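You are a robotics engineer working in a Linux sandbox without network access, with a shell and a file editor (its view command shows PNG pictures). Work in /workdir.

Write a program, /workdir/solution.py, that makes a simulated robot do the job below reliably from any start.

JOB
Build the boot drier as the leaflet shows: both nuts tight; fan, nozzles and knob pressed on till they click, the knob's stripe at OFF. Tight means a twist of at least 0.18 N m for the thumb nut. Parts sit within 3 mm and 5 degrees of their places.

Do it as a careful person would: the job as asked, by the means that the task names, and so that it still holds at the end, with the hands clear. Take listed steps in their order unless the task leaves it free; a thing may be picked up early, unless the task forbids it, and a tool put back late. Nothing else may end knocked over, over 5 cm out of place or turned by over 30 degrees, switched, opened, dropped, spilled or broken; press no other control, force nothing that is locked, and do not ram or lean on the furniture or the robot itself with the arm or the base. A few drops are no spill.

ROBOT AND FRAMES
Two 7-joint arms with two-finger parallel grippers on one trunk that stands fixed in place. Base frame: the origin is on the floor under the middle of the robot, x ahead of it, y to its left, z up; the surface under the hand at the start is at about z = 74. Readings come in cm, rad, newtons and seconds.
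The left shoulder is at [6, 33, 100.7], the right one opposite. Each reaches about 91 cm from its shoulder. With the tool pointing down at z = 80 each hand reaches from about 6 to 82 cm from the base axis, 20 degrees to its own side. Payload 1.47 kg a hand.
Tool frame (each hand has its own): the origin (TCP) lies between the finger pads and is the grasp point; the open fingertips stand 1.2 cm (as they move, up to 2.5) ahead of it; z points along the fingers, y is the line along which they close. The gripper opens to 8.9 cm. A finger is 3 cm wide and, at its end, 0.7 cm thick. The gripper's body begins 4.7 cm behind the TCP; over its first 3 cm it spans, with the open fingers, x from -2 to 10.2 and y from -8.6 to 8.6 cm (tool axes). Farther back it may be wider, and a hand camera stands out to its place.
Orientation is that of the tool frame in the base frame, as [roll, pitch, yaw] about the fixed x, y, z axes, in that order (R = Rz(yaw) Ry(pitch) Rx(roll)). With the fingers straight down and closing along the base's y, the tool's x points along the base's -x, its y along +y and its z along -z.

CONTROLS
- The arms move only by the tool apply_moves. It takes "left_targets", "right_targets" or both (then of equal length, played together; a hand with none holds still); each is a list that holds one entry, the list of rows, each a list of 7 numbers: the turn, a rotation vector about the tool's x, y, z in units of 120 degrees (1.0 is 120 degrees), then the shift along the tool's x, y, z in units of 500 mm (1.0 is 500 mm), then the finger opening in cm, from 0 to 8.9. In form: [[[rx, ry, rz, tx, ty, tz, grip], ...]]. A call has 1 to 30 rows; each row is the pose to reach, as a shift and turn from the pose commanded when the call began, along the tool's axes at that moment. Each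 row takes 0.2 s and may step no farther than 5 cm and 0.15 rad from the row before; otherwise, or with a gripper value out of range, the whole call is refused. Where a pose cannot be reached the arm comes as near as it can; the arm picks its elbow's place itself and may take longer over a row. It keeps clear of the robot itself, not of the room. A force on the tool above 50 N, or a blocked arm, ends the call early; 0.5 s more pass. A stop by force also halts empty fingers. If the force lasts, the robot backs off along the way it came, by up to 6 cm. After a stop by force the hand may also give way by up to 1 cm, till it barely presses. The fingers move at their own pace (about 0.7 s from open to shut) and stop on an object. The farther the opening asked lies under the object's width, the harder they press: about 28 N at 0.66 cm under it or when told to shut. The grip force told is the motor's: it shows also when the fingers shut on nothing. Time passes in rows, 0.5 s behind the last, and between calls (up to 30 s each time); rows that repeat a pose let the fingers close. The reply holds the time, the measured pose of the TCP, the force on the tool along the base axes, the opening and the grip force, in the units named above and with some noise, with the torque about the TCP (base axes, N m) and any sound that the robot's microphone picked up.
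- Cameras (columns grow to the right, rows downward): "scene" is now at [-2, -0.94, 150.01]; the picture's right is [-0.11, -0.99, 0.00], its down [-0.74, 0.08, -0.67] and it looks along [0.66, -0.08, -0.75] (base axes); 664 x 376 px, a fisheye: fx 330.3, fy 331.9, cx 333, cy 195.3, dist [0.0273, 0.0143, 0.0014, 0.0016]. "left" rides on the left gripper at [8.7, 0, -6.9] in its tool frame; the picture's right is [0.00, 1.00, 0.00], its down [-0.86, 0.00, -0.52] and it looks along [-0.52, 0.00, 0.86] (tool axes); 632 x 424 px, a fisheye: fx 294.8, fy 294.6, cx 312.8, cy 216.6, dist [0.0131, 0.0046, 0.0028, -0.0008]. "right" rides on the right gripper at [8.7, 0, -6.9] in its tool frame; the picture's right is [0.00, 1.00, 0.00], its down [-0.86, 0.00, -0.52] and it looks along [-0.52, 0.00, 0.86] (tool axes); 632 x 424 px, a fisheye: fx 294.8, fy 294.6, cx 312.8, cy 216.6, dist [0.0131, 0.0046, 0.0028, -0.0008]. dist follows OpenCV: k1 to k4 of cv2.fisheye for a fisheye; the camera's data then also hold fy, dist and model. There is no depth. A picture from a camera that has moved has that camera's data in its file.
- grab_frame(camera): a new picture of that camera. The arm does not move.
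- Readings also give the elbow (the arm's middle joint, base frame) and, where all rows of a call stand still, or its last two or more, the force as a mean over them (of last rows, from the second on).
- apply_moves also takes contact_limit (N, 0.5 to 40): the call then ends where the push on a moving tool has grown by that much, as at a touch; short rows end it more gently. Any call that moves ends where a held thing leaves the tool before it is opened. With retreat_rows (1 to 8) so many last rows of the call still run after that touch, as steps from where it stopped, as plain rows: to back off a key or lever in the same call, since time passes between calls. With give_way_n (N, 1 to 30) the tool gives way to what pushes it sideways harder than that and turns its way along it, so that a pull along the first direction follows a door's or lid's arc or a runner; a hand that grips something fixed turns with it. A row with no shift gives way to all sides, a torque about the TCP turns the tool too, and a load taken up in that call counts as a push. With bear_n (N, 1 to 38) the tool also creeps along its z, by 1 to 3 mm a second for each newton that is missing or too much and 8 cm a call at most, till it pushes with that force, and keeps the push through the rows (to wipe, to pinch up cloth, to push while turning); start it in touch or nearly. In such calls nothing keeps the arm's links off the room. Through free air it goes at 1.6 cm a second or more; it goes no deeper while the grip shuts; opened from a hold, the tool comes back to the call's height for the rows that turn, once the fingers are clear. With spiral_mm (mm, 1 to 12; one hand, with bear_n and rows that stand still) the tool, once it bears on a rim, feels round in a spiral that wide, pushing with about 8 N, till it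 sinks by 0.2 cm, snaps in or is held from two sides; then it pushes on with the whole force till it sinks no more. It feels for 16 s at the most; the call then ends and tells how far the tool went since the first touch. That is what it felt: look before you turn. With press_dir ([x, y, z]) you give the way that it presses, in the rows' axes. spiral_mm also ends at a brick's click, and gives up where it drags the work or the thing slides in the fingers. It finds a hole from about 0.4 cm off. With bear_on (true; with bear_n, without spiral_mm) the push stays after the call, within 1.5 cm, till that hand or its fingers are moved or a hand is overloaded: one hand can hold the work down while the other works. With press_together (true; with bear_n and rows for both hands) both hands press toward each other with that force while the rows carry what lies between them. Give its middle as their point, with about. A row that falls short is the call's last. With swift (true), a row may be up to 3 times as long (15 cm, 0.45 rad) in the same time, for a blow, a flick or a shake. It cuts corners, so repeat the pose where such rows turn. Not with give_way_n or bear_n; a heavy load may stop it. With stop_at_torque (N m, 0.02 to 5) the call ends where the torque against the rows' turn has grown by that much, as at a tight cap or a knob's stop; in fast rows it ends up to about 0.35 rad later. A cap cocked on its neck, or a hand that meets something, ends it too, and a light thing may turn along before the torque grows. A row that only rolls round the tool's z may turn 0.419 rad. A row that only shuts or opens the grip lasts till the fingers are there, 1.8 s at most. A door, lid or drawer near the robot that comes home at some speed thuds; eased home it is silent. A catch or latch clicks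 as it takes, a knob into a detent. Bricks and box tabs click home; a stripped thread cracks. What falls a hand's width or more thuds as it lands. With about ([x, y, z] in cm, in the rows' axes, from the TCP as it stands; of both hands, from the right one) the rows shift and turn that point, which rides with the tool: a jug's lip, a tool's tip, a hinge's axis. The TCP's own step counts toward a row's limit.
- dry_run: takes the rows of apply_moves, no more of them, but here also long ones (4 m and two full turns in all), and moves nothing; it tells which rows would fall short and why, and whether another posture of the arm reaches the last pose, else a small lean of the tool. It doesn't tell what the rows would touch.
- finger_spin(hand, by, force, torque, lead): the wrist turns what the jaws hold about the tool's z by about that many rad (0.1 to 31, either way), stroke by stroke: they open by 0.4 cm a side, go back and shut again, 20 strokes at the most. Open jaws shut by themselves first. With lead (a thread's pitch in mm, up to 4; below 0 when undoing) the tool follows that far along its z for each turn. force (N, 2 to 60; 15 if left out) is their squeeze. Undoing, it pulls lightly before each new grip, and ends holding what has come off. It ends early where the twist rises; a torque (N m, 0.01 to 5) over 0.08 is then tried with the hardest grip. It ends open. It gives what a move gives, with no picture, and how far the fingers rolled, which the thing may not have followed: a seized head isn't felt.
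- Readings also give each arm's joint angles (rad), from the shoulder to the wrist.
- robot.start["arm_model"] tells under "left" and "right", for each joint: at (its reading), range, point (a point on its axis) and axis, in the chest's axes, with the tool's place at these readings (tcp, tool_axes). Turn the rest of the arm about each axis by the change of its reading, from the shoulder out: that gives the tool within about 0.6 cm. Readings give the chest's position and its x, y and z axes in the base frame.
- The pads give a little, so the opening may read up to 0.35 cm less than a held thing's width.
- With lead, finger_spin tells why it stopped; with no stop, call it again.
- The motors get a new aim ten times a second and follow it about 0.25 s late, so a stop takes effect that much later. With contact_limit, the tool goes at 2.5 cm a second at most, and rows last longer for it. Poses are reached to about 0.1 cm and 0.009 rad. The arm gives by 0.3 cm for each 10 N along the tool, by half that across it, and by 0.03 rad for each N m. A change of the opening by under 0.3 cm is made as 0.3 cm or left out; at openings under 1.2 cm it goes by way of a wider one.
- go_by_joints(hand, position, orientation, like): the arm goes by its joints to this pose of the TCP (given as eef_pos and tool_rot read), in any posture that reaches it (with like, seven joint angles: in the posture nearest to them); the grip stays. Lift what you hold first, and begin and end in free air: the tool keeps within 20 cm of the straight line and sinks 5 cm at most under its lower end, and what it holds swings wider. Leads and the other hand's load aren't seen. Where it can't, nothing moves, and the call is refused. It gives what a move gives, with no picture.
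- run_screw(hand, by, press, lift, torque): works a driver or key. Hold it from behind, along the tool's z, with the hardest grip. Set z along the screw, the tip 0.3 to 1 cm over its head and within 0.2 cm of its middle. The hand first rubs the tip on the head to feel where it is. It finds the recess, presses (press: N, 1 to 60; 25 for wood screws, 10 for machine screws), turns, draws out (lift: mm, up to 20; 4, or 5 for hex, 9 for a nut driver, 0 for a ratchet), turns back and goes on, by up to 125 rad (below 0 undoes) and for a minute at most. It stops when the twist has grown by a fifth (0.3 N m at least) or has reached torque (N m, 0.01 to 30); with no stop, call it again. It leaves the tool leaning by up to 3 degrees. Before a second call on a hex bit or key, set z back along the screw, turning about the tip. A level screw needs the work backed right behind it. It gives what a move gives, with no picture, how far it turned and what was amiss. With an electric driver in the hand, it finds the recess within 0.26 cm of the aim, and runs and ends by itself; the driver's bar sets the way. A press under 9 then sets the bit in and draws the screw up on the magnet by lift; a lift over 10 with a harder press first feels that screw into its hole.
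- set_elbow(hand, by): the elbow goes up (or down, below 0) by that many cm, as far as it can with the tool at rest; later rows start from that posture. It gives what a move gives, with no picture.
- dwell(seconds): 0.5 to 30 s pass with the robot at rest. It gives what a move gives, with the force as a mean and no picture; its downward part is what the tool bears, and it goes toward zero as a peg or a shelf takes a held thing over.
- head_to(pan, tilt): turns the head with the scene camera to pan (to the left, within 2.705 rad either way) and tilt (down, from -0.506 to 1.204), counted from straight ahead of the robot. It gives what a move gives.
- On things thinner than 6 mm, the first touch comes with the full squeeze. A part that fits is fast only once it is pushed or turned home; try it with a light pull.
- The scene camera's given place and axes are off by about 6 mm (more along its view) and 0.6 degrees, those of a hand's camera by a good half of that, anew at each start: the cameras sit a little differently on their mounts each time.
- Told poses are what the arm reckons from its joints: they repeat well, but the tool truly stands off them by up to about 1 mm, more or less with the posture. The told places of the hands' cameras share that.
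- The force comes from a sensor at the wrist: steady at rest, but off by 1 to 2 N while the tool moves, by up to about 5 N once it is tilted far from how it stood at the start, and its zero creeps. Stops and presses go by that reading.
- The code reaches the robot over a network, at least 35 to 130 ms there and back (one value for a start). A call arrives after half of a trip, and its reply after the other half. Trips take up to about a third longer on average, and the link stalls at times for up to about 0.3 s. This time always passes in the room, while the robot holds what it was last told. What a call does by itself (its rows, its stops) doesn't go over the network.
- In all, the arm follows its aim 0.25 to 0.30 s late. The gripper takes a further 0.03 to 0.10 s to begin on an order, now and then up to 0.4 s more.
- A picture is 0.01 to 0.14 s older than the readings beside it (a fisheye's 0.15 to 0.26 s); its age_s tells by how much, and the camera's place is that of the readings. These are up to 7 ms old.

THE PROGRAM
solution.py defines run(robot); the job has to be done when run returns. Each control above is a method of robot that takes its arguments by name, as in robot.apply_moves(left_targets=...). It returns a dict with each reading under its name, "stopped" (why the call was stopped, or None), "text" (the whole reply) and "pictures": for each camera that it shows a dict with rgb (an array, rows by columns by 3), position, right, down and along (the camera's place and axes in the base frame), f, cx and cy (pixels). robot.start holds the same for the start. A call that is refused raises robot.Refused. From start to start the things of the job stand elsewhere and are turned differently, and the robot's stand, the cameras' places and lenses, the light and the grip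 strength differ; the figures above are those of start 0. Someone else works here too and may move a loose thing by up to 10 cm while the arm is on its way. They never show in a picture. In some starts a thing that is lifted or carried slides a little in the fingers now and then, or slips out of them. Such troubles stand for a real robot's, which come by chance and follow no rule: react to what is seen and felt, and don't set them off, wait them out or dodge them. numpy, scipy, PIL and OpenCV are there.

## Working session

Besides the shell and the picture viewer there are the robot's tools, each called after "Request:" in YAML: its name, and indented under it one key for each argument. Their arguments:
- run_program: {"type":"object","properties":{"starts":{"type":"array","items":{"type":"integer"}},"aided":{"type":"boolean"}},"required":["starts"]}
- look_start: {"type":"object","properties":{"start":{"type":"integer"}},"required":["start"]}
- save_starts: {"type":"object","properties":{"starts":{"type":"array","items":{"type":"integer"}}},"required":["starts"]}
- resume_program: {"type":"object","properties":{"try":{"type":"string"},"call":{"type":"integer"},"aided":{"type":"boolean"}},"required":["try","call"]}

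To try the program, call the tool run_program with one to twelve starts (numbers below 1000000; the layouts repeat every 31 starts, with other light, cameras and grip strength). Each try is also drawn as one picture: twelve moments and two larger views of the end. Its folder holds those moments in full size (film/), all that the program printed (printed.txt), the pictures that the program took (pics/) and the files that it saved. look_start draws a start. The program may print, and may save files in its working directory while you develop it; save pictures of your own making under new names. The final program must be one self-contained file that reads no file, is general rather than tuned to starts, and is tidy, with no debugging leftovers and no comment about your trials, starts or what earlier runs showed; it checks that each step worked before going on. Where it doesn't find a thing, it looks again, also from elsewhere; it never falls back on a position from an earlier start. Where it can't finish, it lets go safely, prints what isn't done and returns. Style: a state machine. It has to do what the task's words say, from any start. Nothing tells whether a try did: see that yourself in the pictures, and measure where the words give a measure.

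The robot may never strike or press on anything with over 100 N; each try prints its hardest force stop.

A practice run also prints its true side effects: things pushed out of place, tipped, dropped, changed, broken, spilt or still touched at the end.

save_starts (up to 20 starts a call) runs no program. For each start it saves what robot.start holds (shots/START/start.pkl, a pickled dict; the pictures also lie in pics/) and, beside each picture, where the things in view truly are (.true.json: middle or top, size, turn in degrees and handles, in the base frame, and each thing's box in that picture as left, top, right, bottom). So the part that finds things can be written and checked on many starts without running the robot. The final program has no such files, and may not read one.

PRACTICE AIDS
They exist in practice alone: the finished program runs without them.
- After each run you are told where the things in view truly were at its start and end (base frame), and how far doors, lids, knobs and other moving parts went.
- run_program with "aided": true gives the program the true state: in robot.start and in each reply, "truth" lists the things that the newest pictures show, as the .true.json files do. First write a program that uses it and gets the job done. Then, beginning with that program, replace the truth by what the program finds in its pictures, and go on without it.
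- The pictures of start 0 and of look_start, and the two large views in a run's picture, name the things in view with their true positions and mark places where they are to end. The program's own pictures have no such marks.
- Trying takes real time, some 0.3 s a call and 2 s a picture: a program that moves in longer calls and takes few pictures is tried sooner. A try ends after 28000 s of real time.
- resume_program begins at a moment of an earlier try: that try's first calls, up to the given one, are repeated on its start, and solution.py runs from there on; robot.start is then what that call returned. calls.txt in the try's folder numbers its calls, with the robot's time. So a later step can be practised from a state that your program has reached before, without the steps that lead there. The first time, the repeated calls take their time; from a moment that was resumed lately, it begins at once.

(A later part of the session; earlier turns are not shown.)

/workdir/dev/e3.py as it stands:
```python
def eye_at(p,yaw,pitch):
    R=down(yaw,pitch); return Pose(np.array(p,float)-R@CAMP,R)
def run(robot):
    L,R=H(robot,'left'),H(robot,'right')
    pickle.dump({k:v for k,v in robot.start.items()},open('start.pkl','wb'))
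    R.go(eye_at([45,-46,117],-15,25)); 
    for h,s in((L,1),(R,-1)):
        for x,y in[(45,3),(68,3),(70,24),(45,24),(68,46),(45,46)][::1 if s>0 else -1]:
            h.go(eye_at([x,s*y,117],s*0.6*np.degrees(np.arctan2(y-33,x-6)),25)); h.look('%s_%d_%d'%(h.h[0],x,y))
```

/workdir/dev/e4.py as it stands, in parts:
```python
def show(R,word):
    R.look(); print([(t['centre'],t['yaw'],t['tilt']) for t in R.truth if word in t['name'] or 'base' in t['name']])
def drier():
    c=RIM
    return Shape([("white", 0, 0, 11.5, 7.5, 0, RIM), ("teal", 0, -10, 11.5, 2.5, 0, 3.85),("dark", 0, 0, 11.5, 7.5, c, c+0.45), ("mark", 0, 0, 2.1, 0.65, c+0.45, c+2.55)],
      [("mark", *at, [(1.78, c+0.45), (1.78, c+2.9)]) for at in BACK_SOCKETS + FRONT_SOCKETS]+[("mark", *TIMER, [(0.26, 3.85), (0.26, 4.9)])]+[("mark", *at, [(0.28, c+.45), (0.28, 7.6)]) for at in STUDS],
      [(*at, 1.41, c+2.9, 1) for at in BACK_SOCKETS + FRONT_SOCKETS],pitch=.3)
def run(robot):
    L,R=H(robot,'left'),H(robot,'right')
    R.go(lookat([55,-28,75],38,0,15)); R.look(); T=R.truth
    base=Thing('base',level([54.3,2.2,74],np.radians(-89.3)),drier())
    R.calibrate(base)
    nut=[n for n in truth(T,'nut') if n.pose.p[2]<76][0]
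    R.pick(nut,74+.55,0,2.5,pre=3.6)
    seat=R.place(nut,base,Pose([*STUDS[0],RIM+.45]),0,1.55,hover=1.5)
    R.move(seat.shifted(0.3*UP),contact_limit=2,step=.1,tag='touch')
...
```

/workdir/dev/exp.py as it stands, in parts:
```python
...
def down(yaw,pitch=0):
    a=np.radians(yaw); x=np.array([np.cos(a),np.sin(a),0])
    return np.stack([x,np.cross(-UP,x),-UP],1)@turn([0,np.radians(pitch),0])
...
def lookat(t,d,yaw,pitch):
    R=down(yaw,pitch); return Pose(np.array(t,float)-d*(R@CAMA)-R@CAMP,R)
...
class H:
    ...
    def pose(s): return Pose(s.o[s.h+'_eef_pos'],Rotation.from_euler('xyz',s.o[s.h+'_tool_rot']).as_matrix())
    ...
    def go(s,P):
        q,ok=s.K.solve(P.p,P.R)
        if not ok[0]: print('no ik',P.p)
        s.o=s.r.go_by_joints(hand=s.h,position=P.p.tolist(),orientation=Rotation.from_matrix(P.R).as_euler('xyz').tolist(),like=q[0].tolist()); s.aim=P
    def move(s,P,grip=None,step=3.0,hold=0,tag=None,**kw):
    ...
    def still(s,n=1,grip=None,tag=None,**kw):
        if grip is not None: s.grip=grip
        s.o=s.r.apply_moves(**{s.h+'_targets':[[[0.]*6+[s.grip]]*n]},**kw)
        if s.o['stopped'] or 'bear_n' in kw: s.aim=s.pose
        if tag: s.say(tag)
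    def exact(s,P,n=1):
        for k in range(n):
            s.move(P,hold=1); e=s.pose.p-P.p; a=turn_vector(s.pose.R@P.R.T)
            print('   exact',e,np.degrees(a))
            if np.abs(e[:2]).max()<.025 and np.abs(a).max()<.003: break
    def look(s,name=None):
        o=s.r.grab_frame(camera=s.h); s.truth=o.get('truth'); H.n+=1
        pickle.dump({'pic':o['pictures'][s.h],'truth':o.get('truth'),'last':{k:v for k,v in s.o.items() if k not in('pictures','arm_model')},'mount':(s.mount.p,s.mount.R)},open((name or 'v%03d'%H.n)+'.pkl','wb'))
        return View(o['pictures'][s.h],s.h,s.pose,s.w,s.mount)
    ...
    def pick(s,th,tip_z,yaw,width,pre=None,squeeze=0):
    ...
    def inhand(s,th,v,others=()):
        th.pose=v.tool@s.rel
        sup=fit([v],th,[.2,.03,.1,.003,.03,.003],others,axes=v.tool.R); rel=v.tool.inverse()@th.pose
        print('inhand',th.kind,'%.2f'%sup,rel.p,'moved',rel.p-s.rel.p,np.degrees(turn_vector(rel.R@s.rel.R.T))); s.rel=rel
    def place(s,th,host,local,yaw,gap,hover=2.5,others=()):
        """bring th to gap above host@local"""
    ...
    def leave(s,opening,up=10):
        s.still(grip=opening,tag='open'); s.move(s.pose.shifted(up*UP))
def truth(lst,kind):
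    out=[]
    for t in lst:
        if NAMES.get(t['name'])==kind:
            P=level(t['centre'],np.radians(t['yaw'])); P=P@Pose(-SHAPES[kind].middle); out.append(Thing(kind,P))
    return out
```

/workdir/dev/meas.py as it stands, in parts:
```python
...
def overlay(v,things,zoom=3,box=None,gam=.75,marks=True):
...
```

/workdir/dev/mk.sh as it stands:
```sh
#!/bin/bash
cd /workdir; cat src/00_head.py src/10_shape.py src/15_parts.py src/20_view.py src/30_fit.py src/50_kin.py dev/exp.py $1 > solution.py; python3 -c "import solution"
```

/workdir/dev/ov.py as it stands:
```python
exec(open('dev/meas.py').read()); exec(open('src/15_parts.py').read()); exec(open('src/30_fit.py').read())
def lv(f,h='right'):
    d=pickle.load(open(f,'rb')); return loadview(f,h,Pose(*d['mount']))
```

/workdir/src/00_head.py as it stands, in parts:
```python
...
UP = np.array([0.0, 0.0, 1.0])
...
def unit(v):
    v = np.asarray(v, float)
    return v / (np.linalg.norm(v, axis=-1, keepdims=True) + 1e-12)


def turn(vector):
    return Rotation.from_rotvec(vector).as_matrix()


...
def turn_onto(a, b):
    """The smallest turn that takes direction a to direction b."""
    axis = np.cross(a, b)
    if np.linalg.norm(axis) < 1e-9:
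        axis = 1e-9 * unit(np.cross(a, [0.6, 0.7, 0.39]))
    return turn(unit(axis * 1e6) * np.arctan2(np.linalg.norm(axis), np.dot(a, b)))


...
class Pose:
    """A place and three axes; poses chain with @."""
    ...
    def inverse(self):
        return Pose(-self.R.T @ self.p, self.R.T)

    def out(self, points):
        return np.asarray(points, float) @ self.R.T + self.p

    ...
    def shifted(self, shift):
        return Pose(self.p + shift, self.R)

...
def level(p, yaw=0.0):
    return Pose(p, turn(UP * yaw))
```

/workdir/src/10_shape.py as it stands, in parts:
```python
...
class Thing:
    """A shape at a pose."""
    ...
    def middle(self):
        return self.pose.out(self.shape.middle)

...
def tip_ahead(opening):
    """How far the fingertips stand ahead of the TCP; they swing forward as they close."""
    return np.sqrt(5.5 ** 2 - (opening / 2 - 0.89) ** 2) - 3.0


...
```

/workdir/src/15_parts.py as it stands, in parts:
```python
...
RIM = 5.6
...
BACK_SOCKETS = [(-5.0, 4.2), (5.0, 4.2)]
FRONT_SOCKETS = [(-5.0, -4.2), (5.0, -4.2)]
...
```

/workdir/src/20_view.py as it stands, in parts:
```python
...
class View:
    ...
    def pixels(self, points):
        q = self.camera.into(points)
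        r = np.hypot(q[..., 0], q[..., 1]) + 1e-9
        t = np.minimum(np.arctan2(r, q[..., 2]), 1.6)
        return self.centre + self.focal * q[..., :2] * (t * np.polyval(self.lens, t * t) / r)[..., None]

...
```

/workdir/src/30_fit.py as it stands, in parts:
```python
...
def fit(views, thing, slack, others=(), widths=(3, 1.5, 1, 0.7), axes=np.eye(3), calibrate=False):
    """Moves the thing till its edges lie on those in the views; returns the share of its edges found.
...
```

View /workdir/runs/009_start11/film.png

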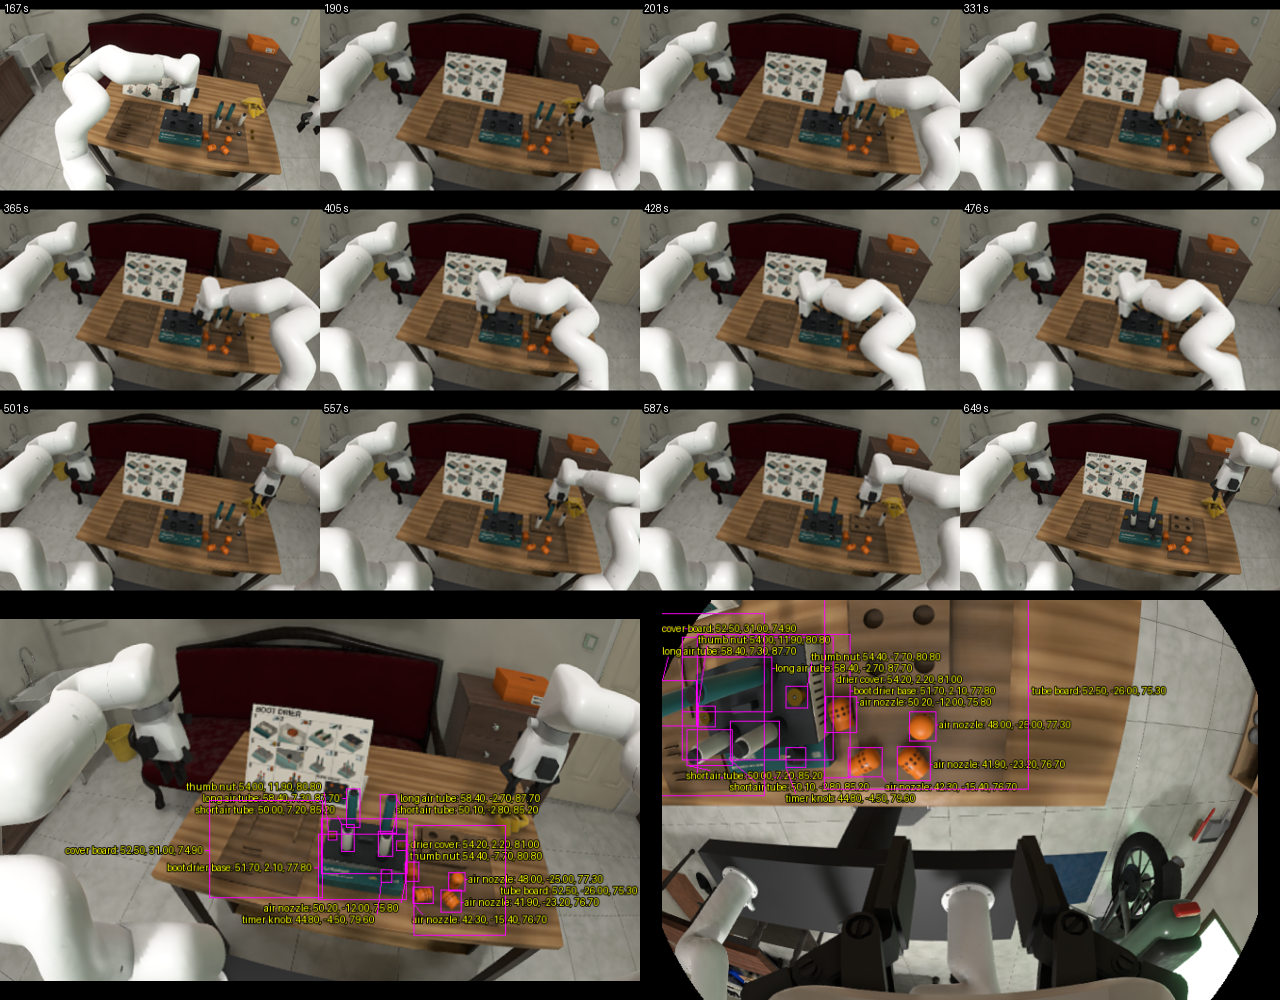

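```bash
cd /workdir; grep -n " 519.7 " runs/009_start11/calls.txt
python3 - <<'EOF'
s=open('dev/e4.py').read()
head=s[:s.index('def run(robot)')]
body='''
def press(R,tag,seat,n=25):
    d=(R.aim.R.T@-UP).tolist()
    R.move(seat.shifted(-0.2*UP),contact_limit=3,step=.1,tag='touch'); print('   above seat',R.pose.p[2]-seat.p[2])
    R.still(2,bear_n=n,spiral_mm=4,press_dir=d,tag='spiral'); print('   above seat',R.pose.p[2]-seat.p[2])
def run(robot):
    L,R=H(robot,'left'),H(robot,'right'); R.mount=Pose([-0.43561835970014606, -0.004033568880593513, 0.11287910913163543],turn([-0.007249250973921315, 0.012176789167362917, 0.002446202454834332]))
    base=Thing('base',level([54.2,2.2,74],np.radians(-89.7)),drier())
    R.still(2,bear_n=25,spiral_mm=4,tag='spiral'); show(R,'knob')
    R.still(3,bear_n=33,tag='bear'); show(R,'knob')
    R.leave(4); show(R,'knob')
    R.go(lookat([55,-28,75],38,0,15)); R.look(); T=R.truth
    placed=[]
    for kind,socks,ln in(('long tube',BACK_SOCKETS,15.2),('short tube',FRONT_SOCKETS,10.2)):
        for tube,at in zip(truth(T,kind),socks[1:]):
            R.pick(tube,74.9+ln-4.5,0,2.75,pre=4.5)
            seat=R.place(tube,base,Pose([*at,RIM+.45]),0 if kind=='long tube' else 180,2.5,hover=1.5,others=placed)
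            R.move(seat.shifted(-0.3*UP),contact_limit=4,step=.2,tag='touch')
            if R.pose.p[2]-seat.p[2]>2: R.still(2,bear_n=10,spiral_mm=3,tag='spiral')
            R.leave(4.5); tube.pose=base.pose@Pose([*at,RIM+.45]); placed.append(tube)
    N=truth(T,'nozzle')
    def put(n,tube,Rr,ln):
        def tool(g):
            Q=turn_onto(Rr@R.rel.z,UP)@Rr; return Pose(tube.pose.out([0,0,ln-1.2])-Q@R.rel.p+UP*g,Q)
        T0=tool(3); R.go(Pose([*T0.p[:2],108],T0.R)); R.move(T0)
        for k in range(2):
            v=R.look(); R.inhand(n,v); p0=tube.pose.p
            print('tube','%.2f'%fit([v],tube,[.2,.2,.02,.001,.001,.001],[n]),tube.pose.p-p0); R.exact(tool(1.5))
        press(R,'n',tool(0)); show(R,'nozzle'); R.still(grip=5,tag='open'); R.move(R.pose@Pose([0,0,-5])); R.move(R.aim.shifted(8*UP)); show(R,'nozzle')
    n=[n for n in N if abs(n.middle[1]+25)<.5][0]; n.pose=level([48,-25,74.9])
    R.pick(n,74.9+1.6,0,3.6,pre=5); put(n,placed[1],down(180),10.2)
    c=np.array([41.9,-23.2,76.7]); R.go(lookat(c,22,0,0)); v=R.look(); best=[]
    for a in np.radians(np.arange(0,360,15)):
        a=np.array([np.cos(a),np.sin(a),0]); t=Thing('nozzle',Pose(c-2.4*a,turn_onto(UP,a))); best.append((fit([v],t,[.2,.2,.02,.01,.01,.1]),t))
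    best.sort(key=lambda b:-b[0]); n=best[0][1]; print([(round(b[0],2),b[1].pose.z) for b in best[:6]])
    a=unit(n.pose.z*[1,1,0]); t=np.radians(25); z=-np.cos(t)*UP-np.sin(t)*a; y=unit(np.cross(UP,a)); x=np.cross(y,z)
    if x[2]<0: x,y=-x,-y
    tip=n.pose.out([0,0,2.6]); tip[2]=74.9+.25+1.5*np.sin(t); G=Pose(tip-z*tip_ahead(3.6),np.stack([x,y,z],1))
    R.still(grip=5); R.go(Pose(G.p-z*5+UP*8,G.R)); R.move(G@Pose([0,0,-5])); R.move(G); R.still(grip=0,tag='shut'); R.rel=R.pose.inverse()@n.pose
    R.move(G.shifted(UP*25),tag='lift')
    Q=turn_onto(n.pose.z,UP)@G.R; Q=turn(UP*(np.radians(75)-np.arctan2(Q[1,2],Q[0,2])))@Q; print('tool z',Q[:,2],'x',Q[:,0])
    put(n,placed[0],Q,15.2)
    R.go(Pose([50,-30,115],down(0))); 
    h=base.pose.out([0,0,RIM+.45+.8+tip_ahead(1.3)]); G=Pose(h,down(180))
    R.go(Pose([*h[:2],112],G.R)); R.still(grip=3); R.look()
    R.go(Pose([50,-30,115],down(0)))
'''
open('dev/e5.py','w').write(head+body)
EOF
dev/mk.sh dev/e5.py
```

```text
213:213 519.7 s apply_moves
```

Request:
resume_program:
  try: "009_start11"
  call: 213
  aided: true

```text
start 11: the program ran to its end; ended at 655 s after 91 calls; force stops 0; side effects: none; picture: runs/010_start11/film.png
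truly, at the start (base frame, cm): boot drier base middle [52.0, 2.0, 77.8], turned -90.0 degrees; charcoal filter middle [47.5, 35.0, 77.1], turned 0.0 degrees; charcoal filter middle [38.1, 38.3, 77.1], turned -34.0 degrees; drier cover middle [60.0, 31.0, 77.1], turned -90.0 degrees; short air tube middle [57.0, -18.5, 80.0], turned -90.0 degrees; long air tube middle [64.0, -18.5, 82.5], turned -90.0 degrees; short air tube middle [62.6, -34.1, 80.0], turned 35.0 degrees; long air tube middle [64.0, -25.5, 82.5], turned -90.0 degrees; fan wheel middle [39.1, 21.2, 76.6], turned 25.0 degrees; thumb nut middle [58.4, -42.7, 74.7], turned 4.0 degrees; thumb nut middle [53.6, -42.2, 74.7], turned -89.0 degrees; air nozzle middle [50.2, -12.0, 75.8], turned 101.0 degrees; air nozzle middle [42.0, -15.6, 76.7], turned 41.0 degrees; air nozzle middle [48.0, -25.0, 77.3], turned -90.0 degrees; air nozzle middle [41.8, -23.0, 76.7], turned -52.0 degrees; timer knob middle [54.7, -33.1, 75.9], turned -95.0 degrees
truly, at the end (base frame, cm): boot drier base middle [51.7, 2.1, 77.8], turned -89.0 degrees; drier cover middle [54.2, 2.2, 81.0], turned -90.0 degrees; short air tube middle [50.1, -2.8, 85.2], turned 90.0 degrees; long air tube middle [58.5, -2.7, 87.7], turned -90.0 degrees; short air tube middle [62.6, -34.1, 80.0], turned 35.0 degrees; long air tube middle [64.0, -25.5, 82.5], turned -90.0 degrees; thumb nut middle [54.4, -7.7, 80.8], turned -26.0 degrees; thumb nut middle [54.0, 11.9, 80.8], turned -113.0 degrees; air nozzle middle [50.2, -12.0, 75.8], turned 101.0 degrees; air nozzle middle [42.3, -15.4, 76.7], turned 24.0 degrees; air nozzle middle [50.1, -2.8, 91.5], turned 90.0 degrees; air nozzle middle [58.5, -2.7, 96.5], turned -91.0 degrees; timer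 knob middle [44.1, -5.0, 79.0], turned -91.0 degrees; cover board middle [52.5, 31.0, 74.9], turned -90.0 degrees; tube board middle [52.5, -26.0, 75.3], turned -90.0 degrees
9|g 27.5|the right tool went since the first touch [0.16, 0.05, -0.8]|heard snap|stopped in row 2 (right hand) it sank and bears again, or is held from two sides; the commanded pose is now the measured one
   above seat 0.1027916339180166
[([51.7, 2.1, 77.8], -89.0, 0), ([50.2, -12.0, 75.8], 101.0, 90), ([42.3, -15.4, 76.7], 24.0, 90), ([50.2, -2.7, 91.5], 90.0, 1), ([41.9, -23.2, 76.7], -49.0, 90)]
   open time 610.6|p [50.5, -2.66, 93.13]|F [0.2, -0.1, -0.4]|mean force [0.29, -0.11, -0.19]|M [0.0, 0.03, -0.01]|w 4.96|g 0.0
[([51.7, 2.1, 77.8], -89.0, 0), ([50.2, -12.0, 75.8], 101.0, 90), ([42.3, -15.4, 76.7], 24.0, 90), ([50.1, -2.8, 91.5], 90.0, 0), ([41.9, -23.2, 76.7], -49.0, 90)]
[(0.77, array([ 0.77,  0.64, -0.  ])), (0.76, array([ 0.76,  0.65, -0.  ])), (0.76, array([0.77, 0.63, 0.  ])), (0.76, array([0.78, 0.63, 0.  ])), (0.43, array([ 0.43,  0.9 , -0.  ])), (0.38, array([0.98, 0.18, 0.  ]))]
   shut time 625.7|p [42.73, -22.32, 77.99]|F [1.6, -1.1, -0.4]|mean force [1.73, -1.17, -0.42]|M [0.14, 0.26, -0.13]|w 3.53|g 28.0
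   lift time 628.1|p [42.75, -22.32, 103.0]|F [1.7, -1.2, -0.6]|M [0.13, 0.25, -0.13]|w 3.49|g 28.1
tool z [ 0.23  0.88 -0.42] x [-0.11 -0.41 -0.91]
inhand nozzle 0.65 [2.53 0.06 2.74] moved [-0.22  0.08  0.04] [-0.06 -0.66  0.13]
tube 0.69 [0.04 0.05 0.02]
   exact [-0.03  0.03  0.01] [ 0.24 -0.11 -0.06]
inhand nozzle 0.68 [2.51 0.09 2.73] moved [-0.02  0.02 -0.01] [-0.04 -0.34  0.08]
tube 0.67 [0.01 0.02 0.02]
   exact [ 0.02  0.01 -0.01] [ 0.11 -0.17 -0.02]
   touch time 637.2|p [58.15, -3.9, 98.51]|F [-4.1, 2.7, 0.7]|M [-0.08, -0.29, -0.62]|w 3.49|g 27.7|stopped in row 9 (right hand) TOUCH
   above seat 0.9626257845706192
   spiral time 640.7|p [58.3, -3.96, 97.56]|F [-4.8, 2.5, 0.9]|mean force [-5.01, 2.35, 8.63]|M [-0.11, -0.21, -0.65]|w 3.49|g 27.6|the right tool went since the first touch [0.14, -0.07, -0.86]|heard snap|stopped in row 2 (right hand) it sank and bears again, or is held from two sides; the commanded pose is now the measured one
   above seat 0.01262578457061636
[([51.7, 2.1, 77.8], -89.0, 0), ([50.2, -12.0, 75.8], 101.0, 90), ([42.3, -15.4, 76.7], 24.0, 90), ([50.1, -2.8, 91.5], 90.0, 0), ([58.6, -2.7, 96.5], -91.0, 0)]
   open time 641.8|p [58.4, -3.95, 97.5]|F [-4.1, 2.8, -0.4]|mean force [-4.25, 2.69, -0.08]|M [-0.07, -0.27, -0.65]|w 4.96|g 0.0
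[([51.7, 2.1, 77.8], -89.0, 0), ([50.2, -12.0, 75.8], 101.0, 90), ([42.3, -15.4, 76.7], 24.0, 90), ([50.1, -2.8, 91.5], 90.0, 0), ([58.5, -2.7, 96.5], -91.0, 0)]
```

```bash
cd /workdir; cat runs/010_start11/printed.txt | grep -v exact | sed 's/the commanded pose is now the measured one//; s/(right hand)//' | cut -c1-290 | head -40
```

```text
   spiral time 523.9|p [44.12, -5.0, 81.39]|F [0.7, -1.2, 1.9]|mean force [-0.55, -1.66, 8.23]|M [0.1, 0.01, -0.04]|w 2.79|g 27.6|the right tool went since the first touch [-0.16, -0.22, -0.85]|heard snap|stopped in row 2  it sank and bears again, or is held from two sides; 
[([51.7, 2.1, 77.8], -89.0, 0), ([44.1, -5.0, 79.0], -90.0, 0)]
   bear time 525.3|p [44.12, -4.99, 81.39]|F [-12.6, -10.8, 34.1]|mean force [-8.48, -7.73, 23.51]|M [-0.19, 0.38, -0.05]|w 2.79|g 27.6
[([51.7, 2.1, 77.8], -89.0, 0), ([44.1, -5.0, 79.0], -90.0, 0)]
   open time 527.3|p [44.11, -5.0, 81.38]|F [0.5, -0.3, -0.2]|mean force [0.46, -0.29, -0.08]|M [0.05, 0.08, -0.01]|w 3.97|g 0.0
[([51.7, 2.1, 77.8], -89.0, 0), ([44.1, -5.0, 79.0], -91.0, 0)]
seen long tube 0.5137501659697497 [ 63.93 -18.51  74.9 ] -89.99840952597367
   shut time 538.2|p [63.93, -18.48, 88.12]|F [0.1, -0.2, 0.0]|mean force [0.23, -0.14, -0.16]|M [0.02, 0.03, -0.02]|w 2.79|g 27.7
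   lift time 539.9|p [63.95, -18.45, 93.1]|F [0.2, -0.2, -0.9]|M [0.04, 0.04, -0.01]|w 2.79|g 27.5
inhand long tube 0.59 [ 0.12  0.01 13.3 ] moved [ 0.09 -0.01  0.08] [-0.05  0.8   0.  ]
host 0.62 [54.12  2.29 74.  ] [-0.08  0.09  0.  ] -89.75806480095345
inhand long tube 0.64 [ 0.06  0.03 13.34] moved [-0.06  0.02  0.03] [-0.05 -0.06  0.  ]
host 0.63 [54.1   2.3  74.01] [-0.02  0.01  0.  ] -89.81183186495296
seat [58.47 -2.67 93.39]
   touch time 551.4|p [58.53, -2.69, 93.35]|F [0.4, -0.3, 0.1]|M [0.0, 0.05, 0.0]|w 2.79|g 27.7|stopped in row 15  TOUCH
   open time 552.4|p [58.52, -2.69, 93.34]|F [0.3, -0.2, -0.4]|mean force [0.37, -0.09, -0.3]|M [0.02, 0.05, 0.0]|w 4.43|g 0.1
seen short tube 0.5279630778999982 [ 56.92 -18.47  74.9 ] -90.00078668286339
   shut time 560.8|p [56.93, -18.44, 83.06]|F [0.2, -0.2, -0.2]|mean force [0.24, -0.15, -0.18]|M [0.02, 0.03, 0.0]|w 2.79|g 27.8
   lift time 562.4|p [56.95, -18.43, 88.1]|F [0.2, -0.2, -0.8]|M [0.04, 0.02, -0.01]|w 2.79|g 27.9
inhand short tube 0.72 [0.34 0.03 8.19] moved [ 0.37 -0.03  0.03] [-0.08  1.3   0.  ]
host 0.60 [54.08  2.22 73.99] [-0.02 -0.08 -0.02] -89.5987534453428
inhand short tube 0.72 [0.33 0.04 8.18] moved [-0.01  0.   -0.  ] [-0.04 -0.14  0.  ]
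host 0.59 [54.2   2.23 74.  ] [0.12 0.01 0.01] -89.58915621619337
seat [50.21 -2.79 88.24]
   touch time 573.2|p [50.26, -2.73, 90.65]|F [0.6, 0.0, -0.2]|M [0.0, 0.04, 0.0]|w 2.79|g 28.2|stopped in row 5  TOUCH
   spiral time 581.1|p [50.13, -2.68, 88.26]|F [0.0, -0.3, -0.1]|mean force [0.1, -0.49, 5.64]|M [0.02, 0.05, -0.01]|w 2.79|g 27.9|the right tool went since the first touch [-0.2, 0.07, -2.37]|stopped in row 2  it sank and bears again, or is held from two sides; 
   open time 582.2|p [50.13, -2.68, 88.26]|F [0.2, -0.1, -0.7]|mean force [0.14, -0.19, -0.48]|M [0.02, 0.03, -0.01]|w 4.43|g 0.1
seen nozzle 0.7205000968235771 [ 47.88 -24.98  74.9 ] 9.532312718977923e-06
   shut time 593.4|p [47.86, -25.0, 78.97]|F [0.2, -0.2, -0.2]|mean force [0.25, -0.16, -0.29]|M [0.01, 0.05, 0.0]|w 3.59|g 27.4
   lift time 594.6|p [47.89, -24.98, 81.95]|F [0.2, 0.2, -0.7]|M [-0.05, 0.04, -0.01]|w 3.59|g 27.6
inhand nozzle 0.64 [ 0.32 -0.04  4.09] moved [ 0.31 -0.02  0.02] [0.03 0.09 0.  ]
tube 0.62 [ 0.04 -0.01  0.  ]
inhand nozzle 0.62 [ 0.33 -0.03  4.03] moved [ 0.01  0.01 -0.06] [ 0.01 -0.79  0.  ]
tube 0.51 [-0.31  0.03 -0.  ]
   touch time 605.9|p [50.17, -2.69, 94.12]|F [0.5, 0.0, 0.3]|M [-0.02, 0.06, -0.01]|w 3.59|g 27.9|stopped in row 9  TOUCH
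   above seat 1.0427916339180143
   spiral time 609.5|p [50.43, -2.7, 93.18]|F [0.2, -0.5, 0.8]|mean force [-0.16, -1.0, 9.35]|M [-0.04, 0.11, 0.0]|w 3.59|g 27.5|the right tool went since the first touch [0.16, 0.05, -0.8]|heard snap|stopped in row 2  it sank and bears again, or is held from two sides; 
   above seat 0.1027916339180166
[([51.7, 2.1, 77.8], -89.0, 0), ([50.2, -12.0, 75.8], 101.0, 90), ([42.3, -15.4, 76.7], 24.0, 90), ([50.2, -2.7, 91.5], 90.0, 1), ([41.9, -23.2, 76.7], -49.0, 90)]
   open time 610.6|p [50.5, -2.66, 93.13]|F [0.2, -0.1, -0.4]|mean force [0.29, -0.11, -0.19]|M [0.0, 0.03, -0.01]|w 4.96|g 0.0
```

```bash
cd /workdir; cat > dev/t1.py <<'EOF'
exec(open('dev/ov.py').read())
ims=[]
for s,h in((34,'right'),(33,'left')):
    V=[lv(f,h) for f in sorted(glob.glob(f'runs/008_start{s}/{h[0]}_*.pkl'))]
    print([v.gripper.shape.boxes[3][1] for v in V])
    im=np.median([v.rgb for v in V],0).astype(np.uint8); v=V[0]; v.rgb=im
    im=overlay(v,[],3,gam=.45)
    w=8.87; t=tip_ahead(w)
    for s_ in(-1,1):
        for x in(-1.5,1.5):
            for y in(w/2,w/2+.7):
                for z in(t,t-1.1,t-4):
                    p=(v.pixels(v.tool.out([x,s_*y,z]))+.5)*3; cv2.circle(im,(int(p[0]),int(p[1])),2,(255,0,255),-1)
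    ims.append(im[750:,100:-100])
cv2.imwrite('pics/t.png',np.vstack(ims))
EOF
python3 dev/t1.py
```

```text
[np.float64(-4.79), np.float64(-4.79), np.float64(-4.79), np.float64(-4.79), np.float64(-4.79), np.float64(-4.79)]
[np.float64(-4.79), np.float64(-4.79), np.float64(-4.79), np.float64(-4.79), np.float64(-4.79), np.float64(-4.79)]
```

View /workdir/pics/t.png

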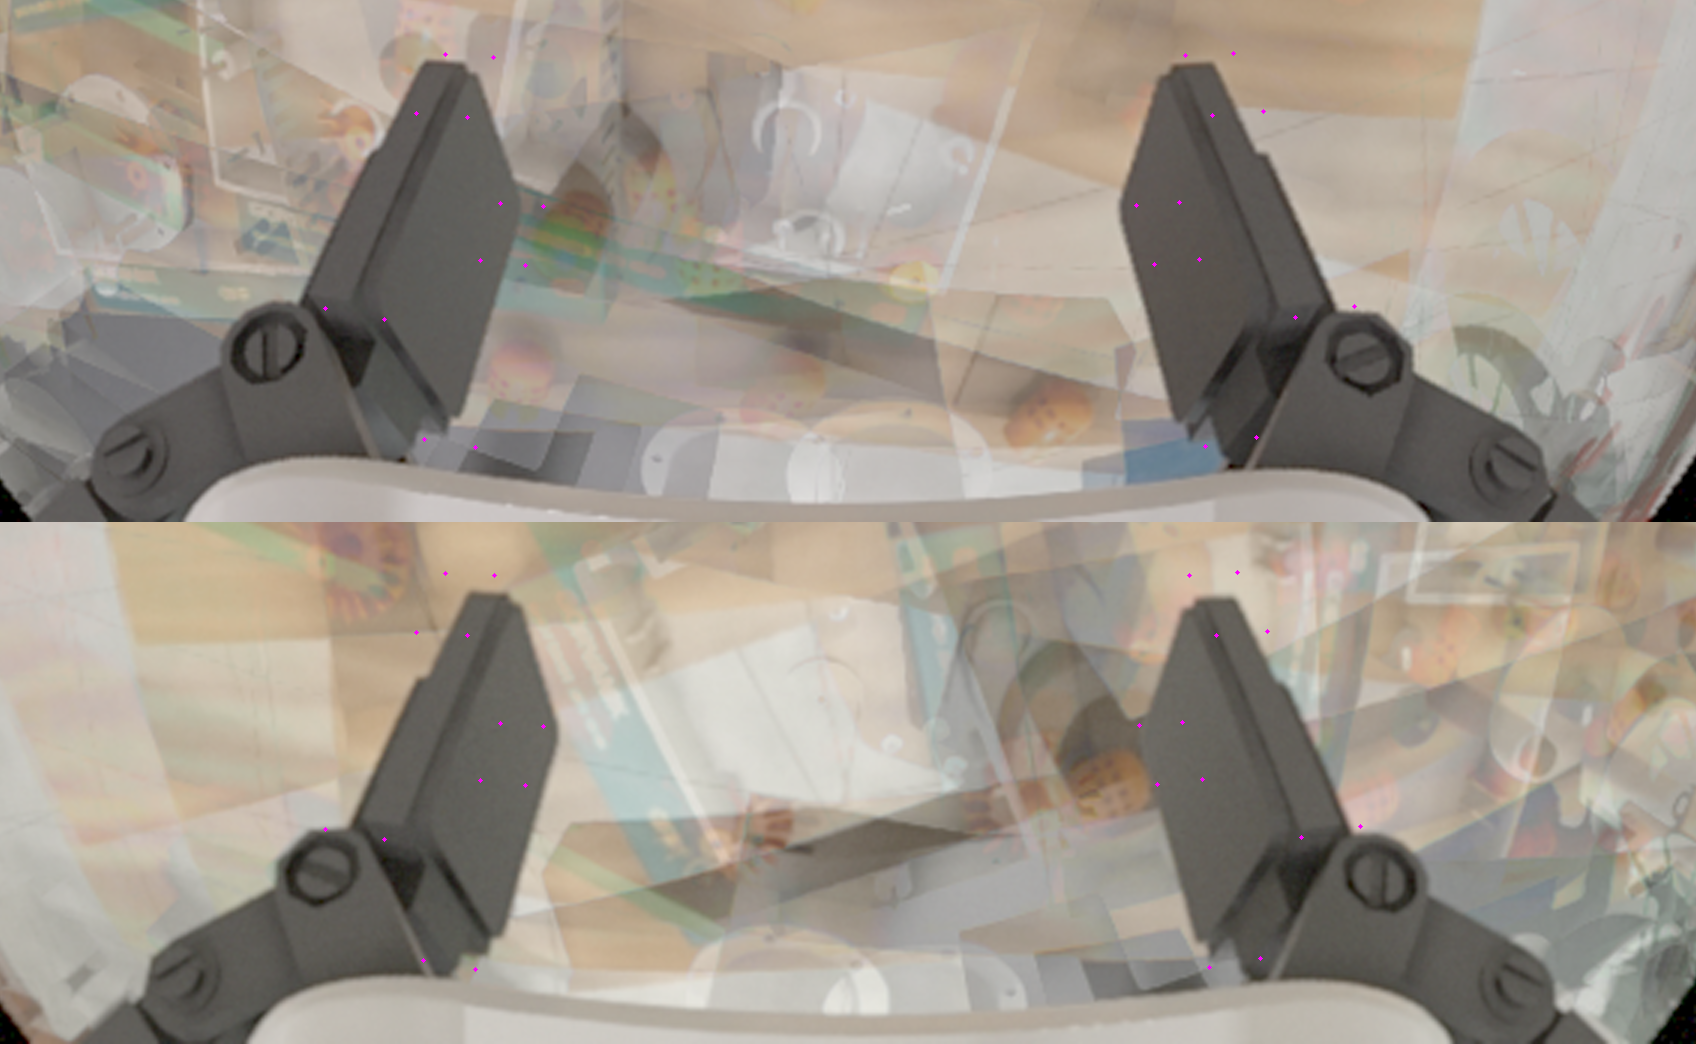

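```bash
cd /workdir; dev/mk.sh dev/e3.py
```

```text
(no output)
```

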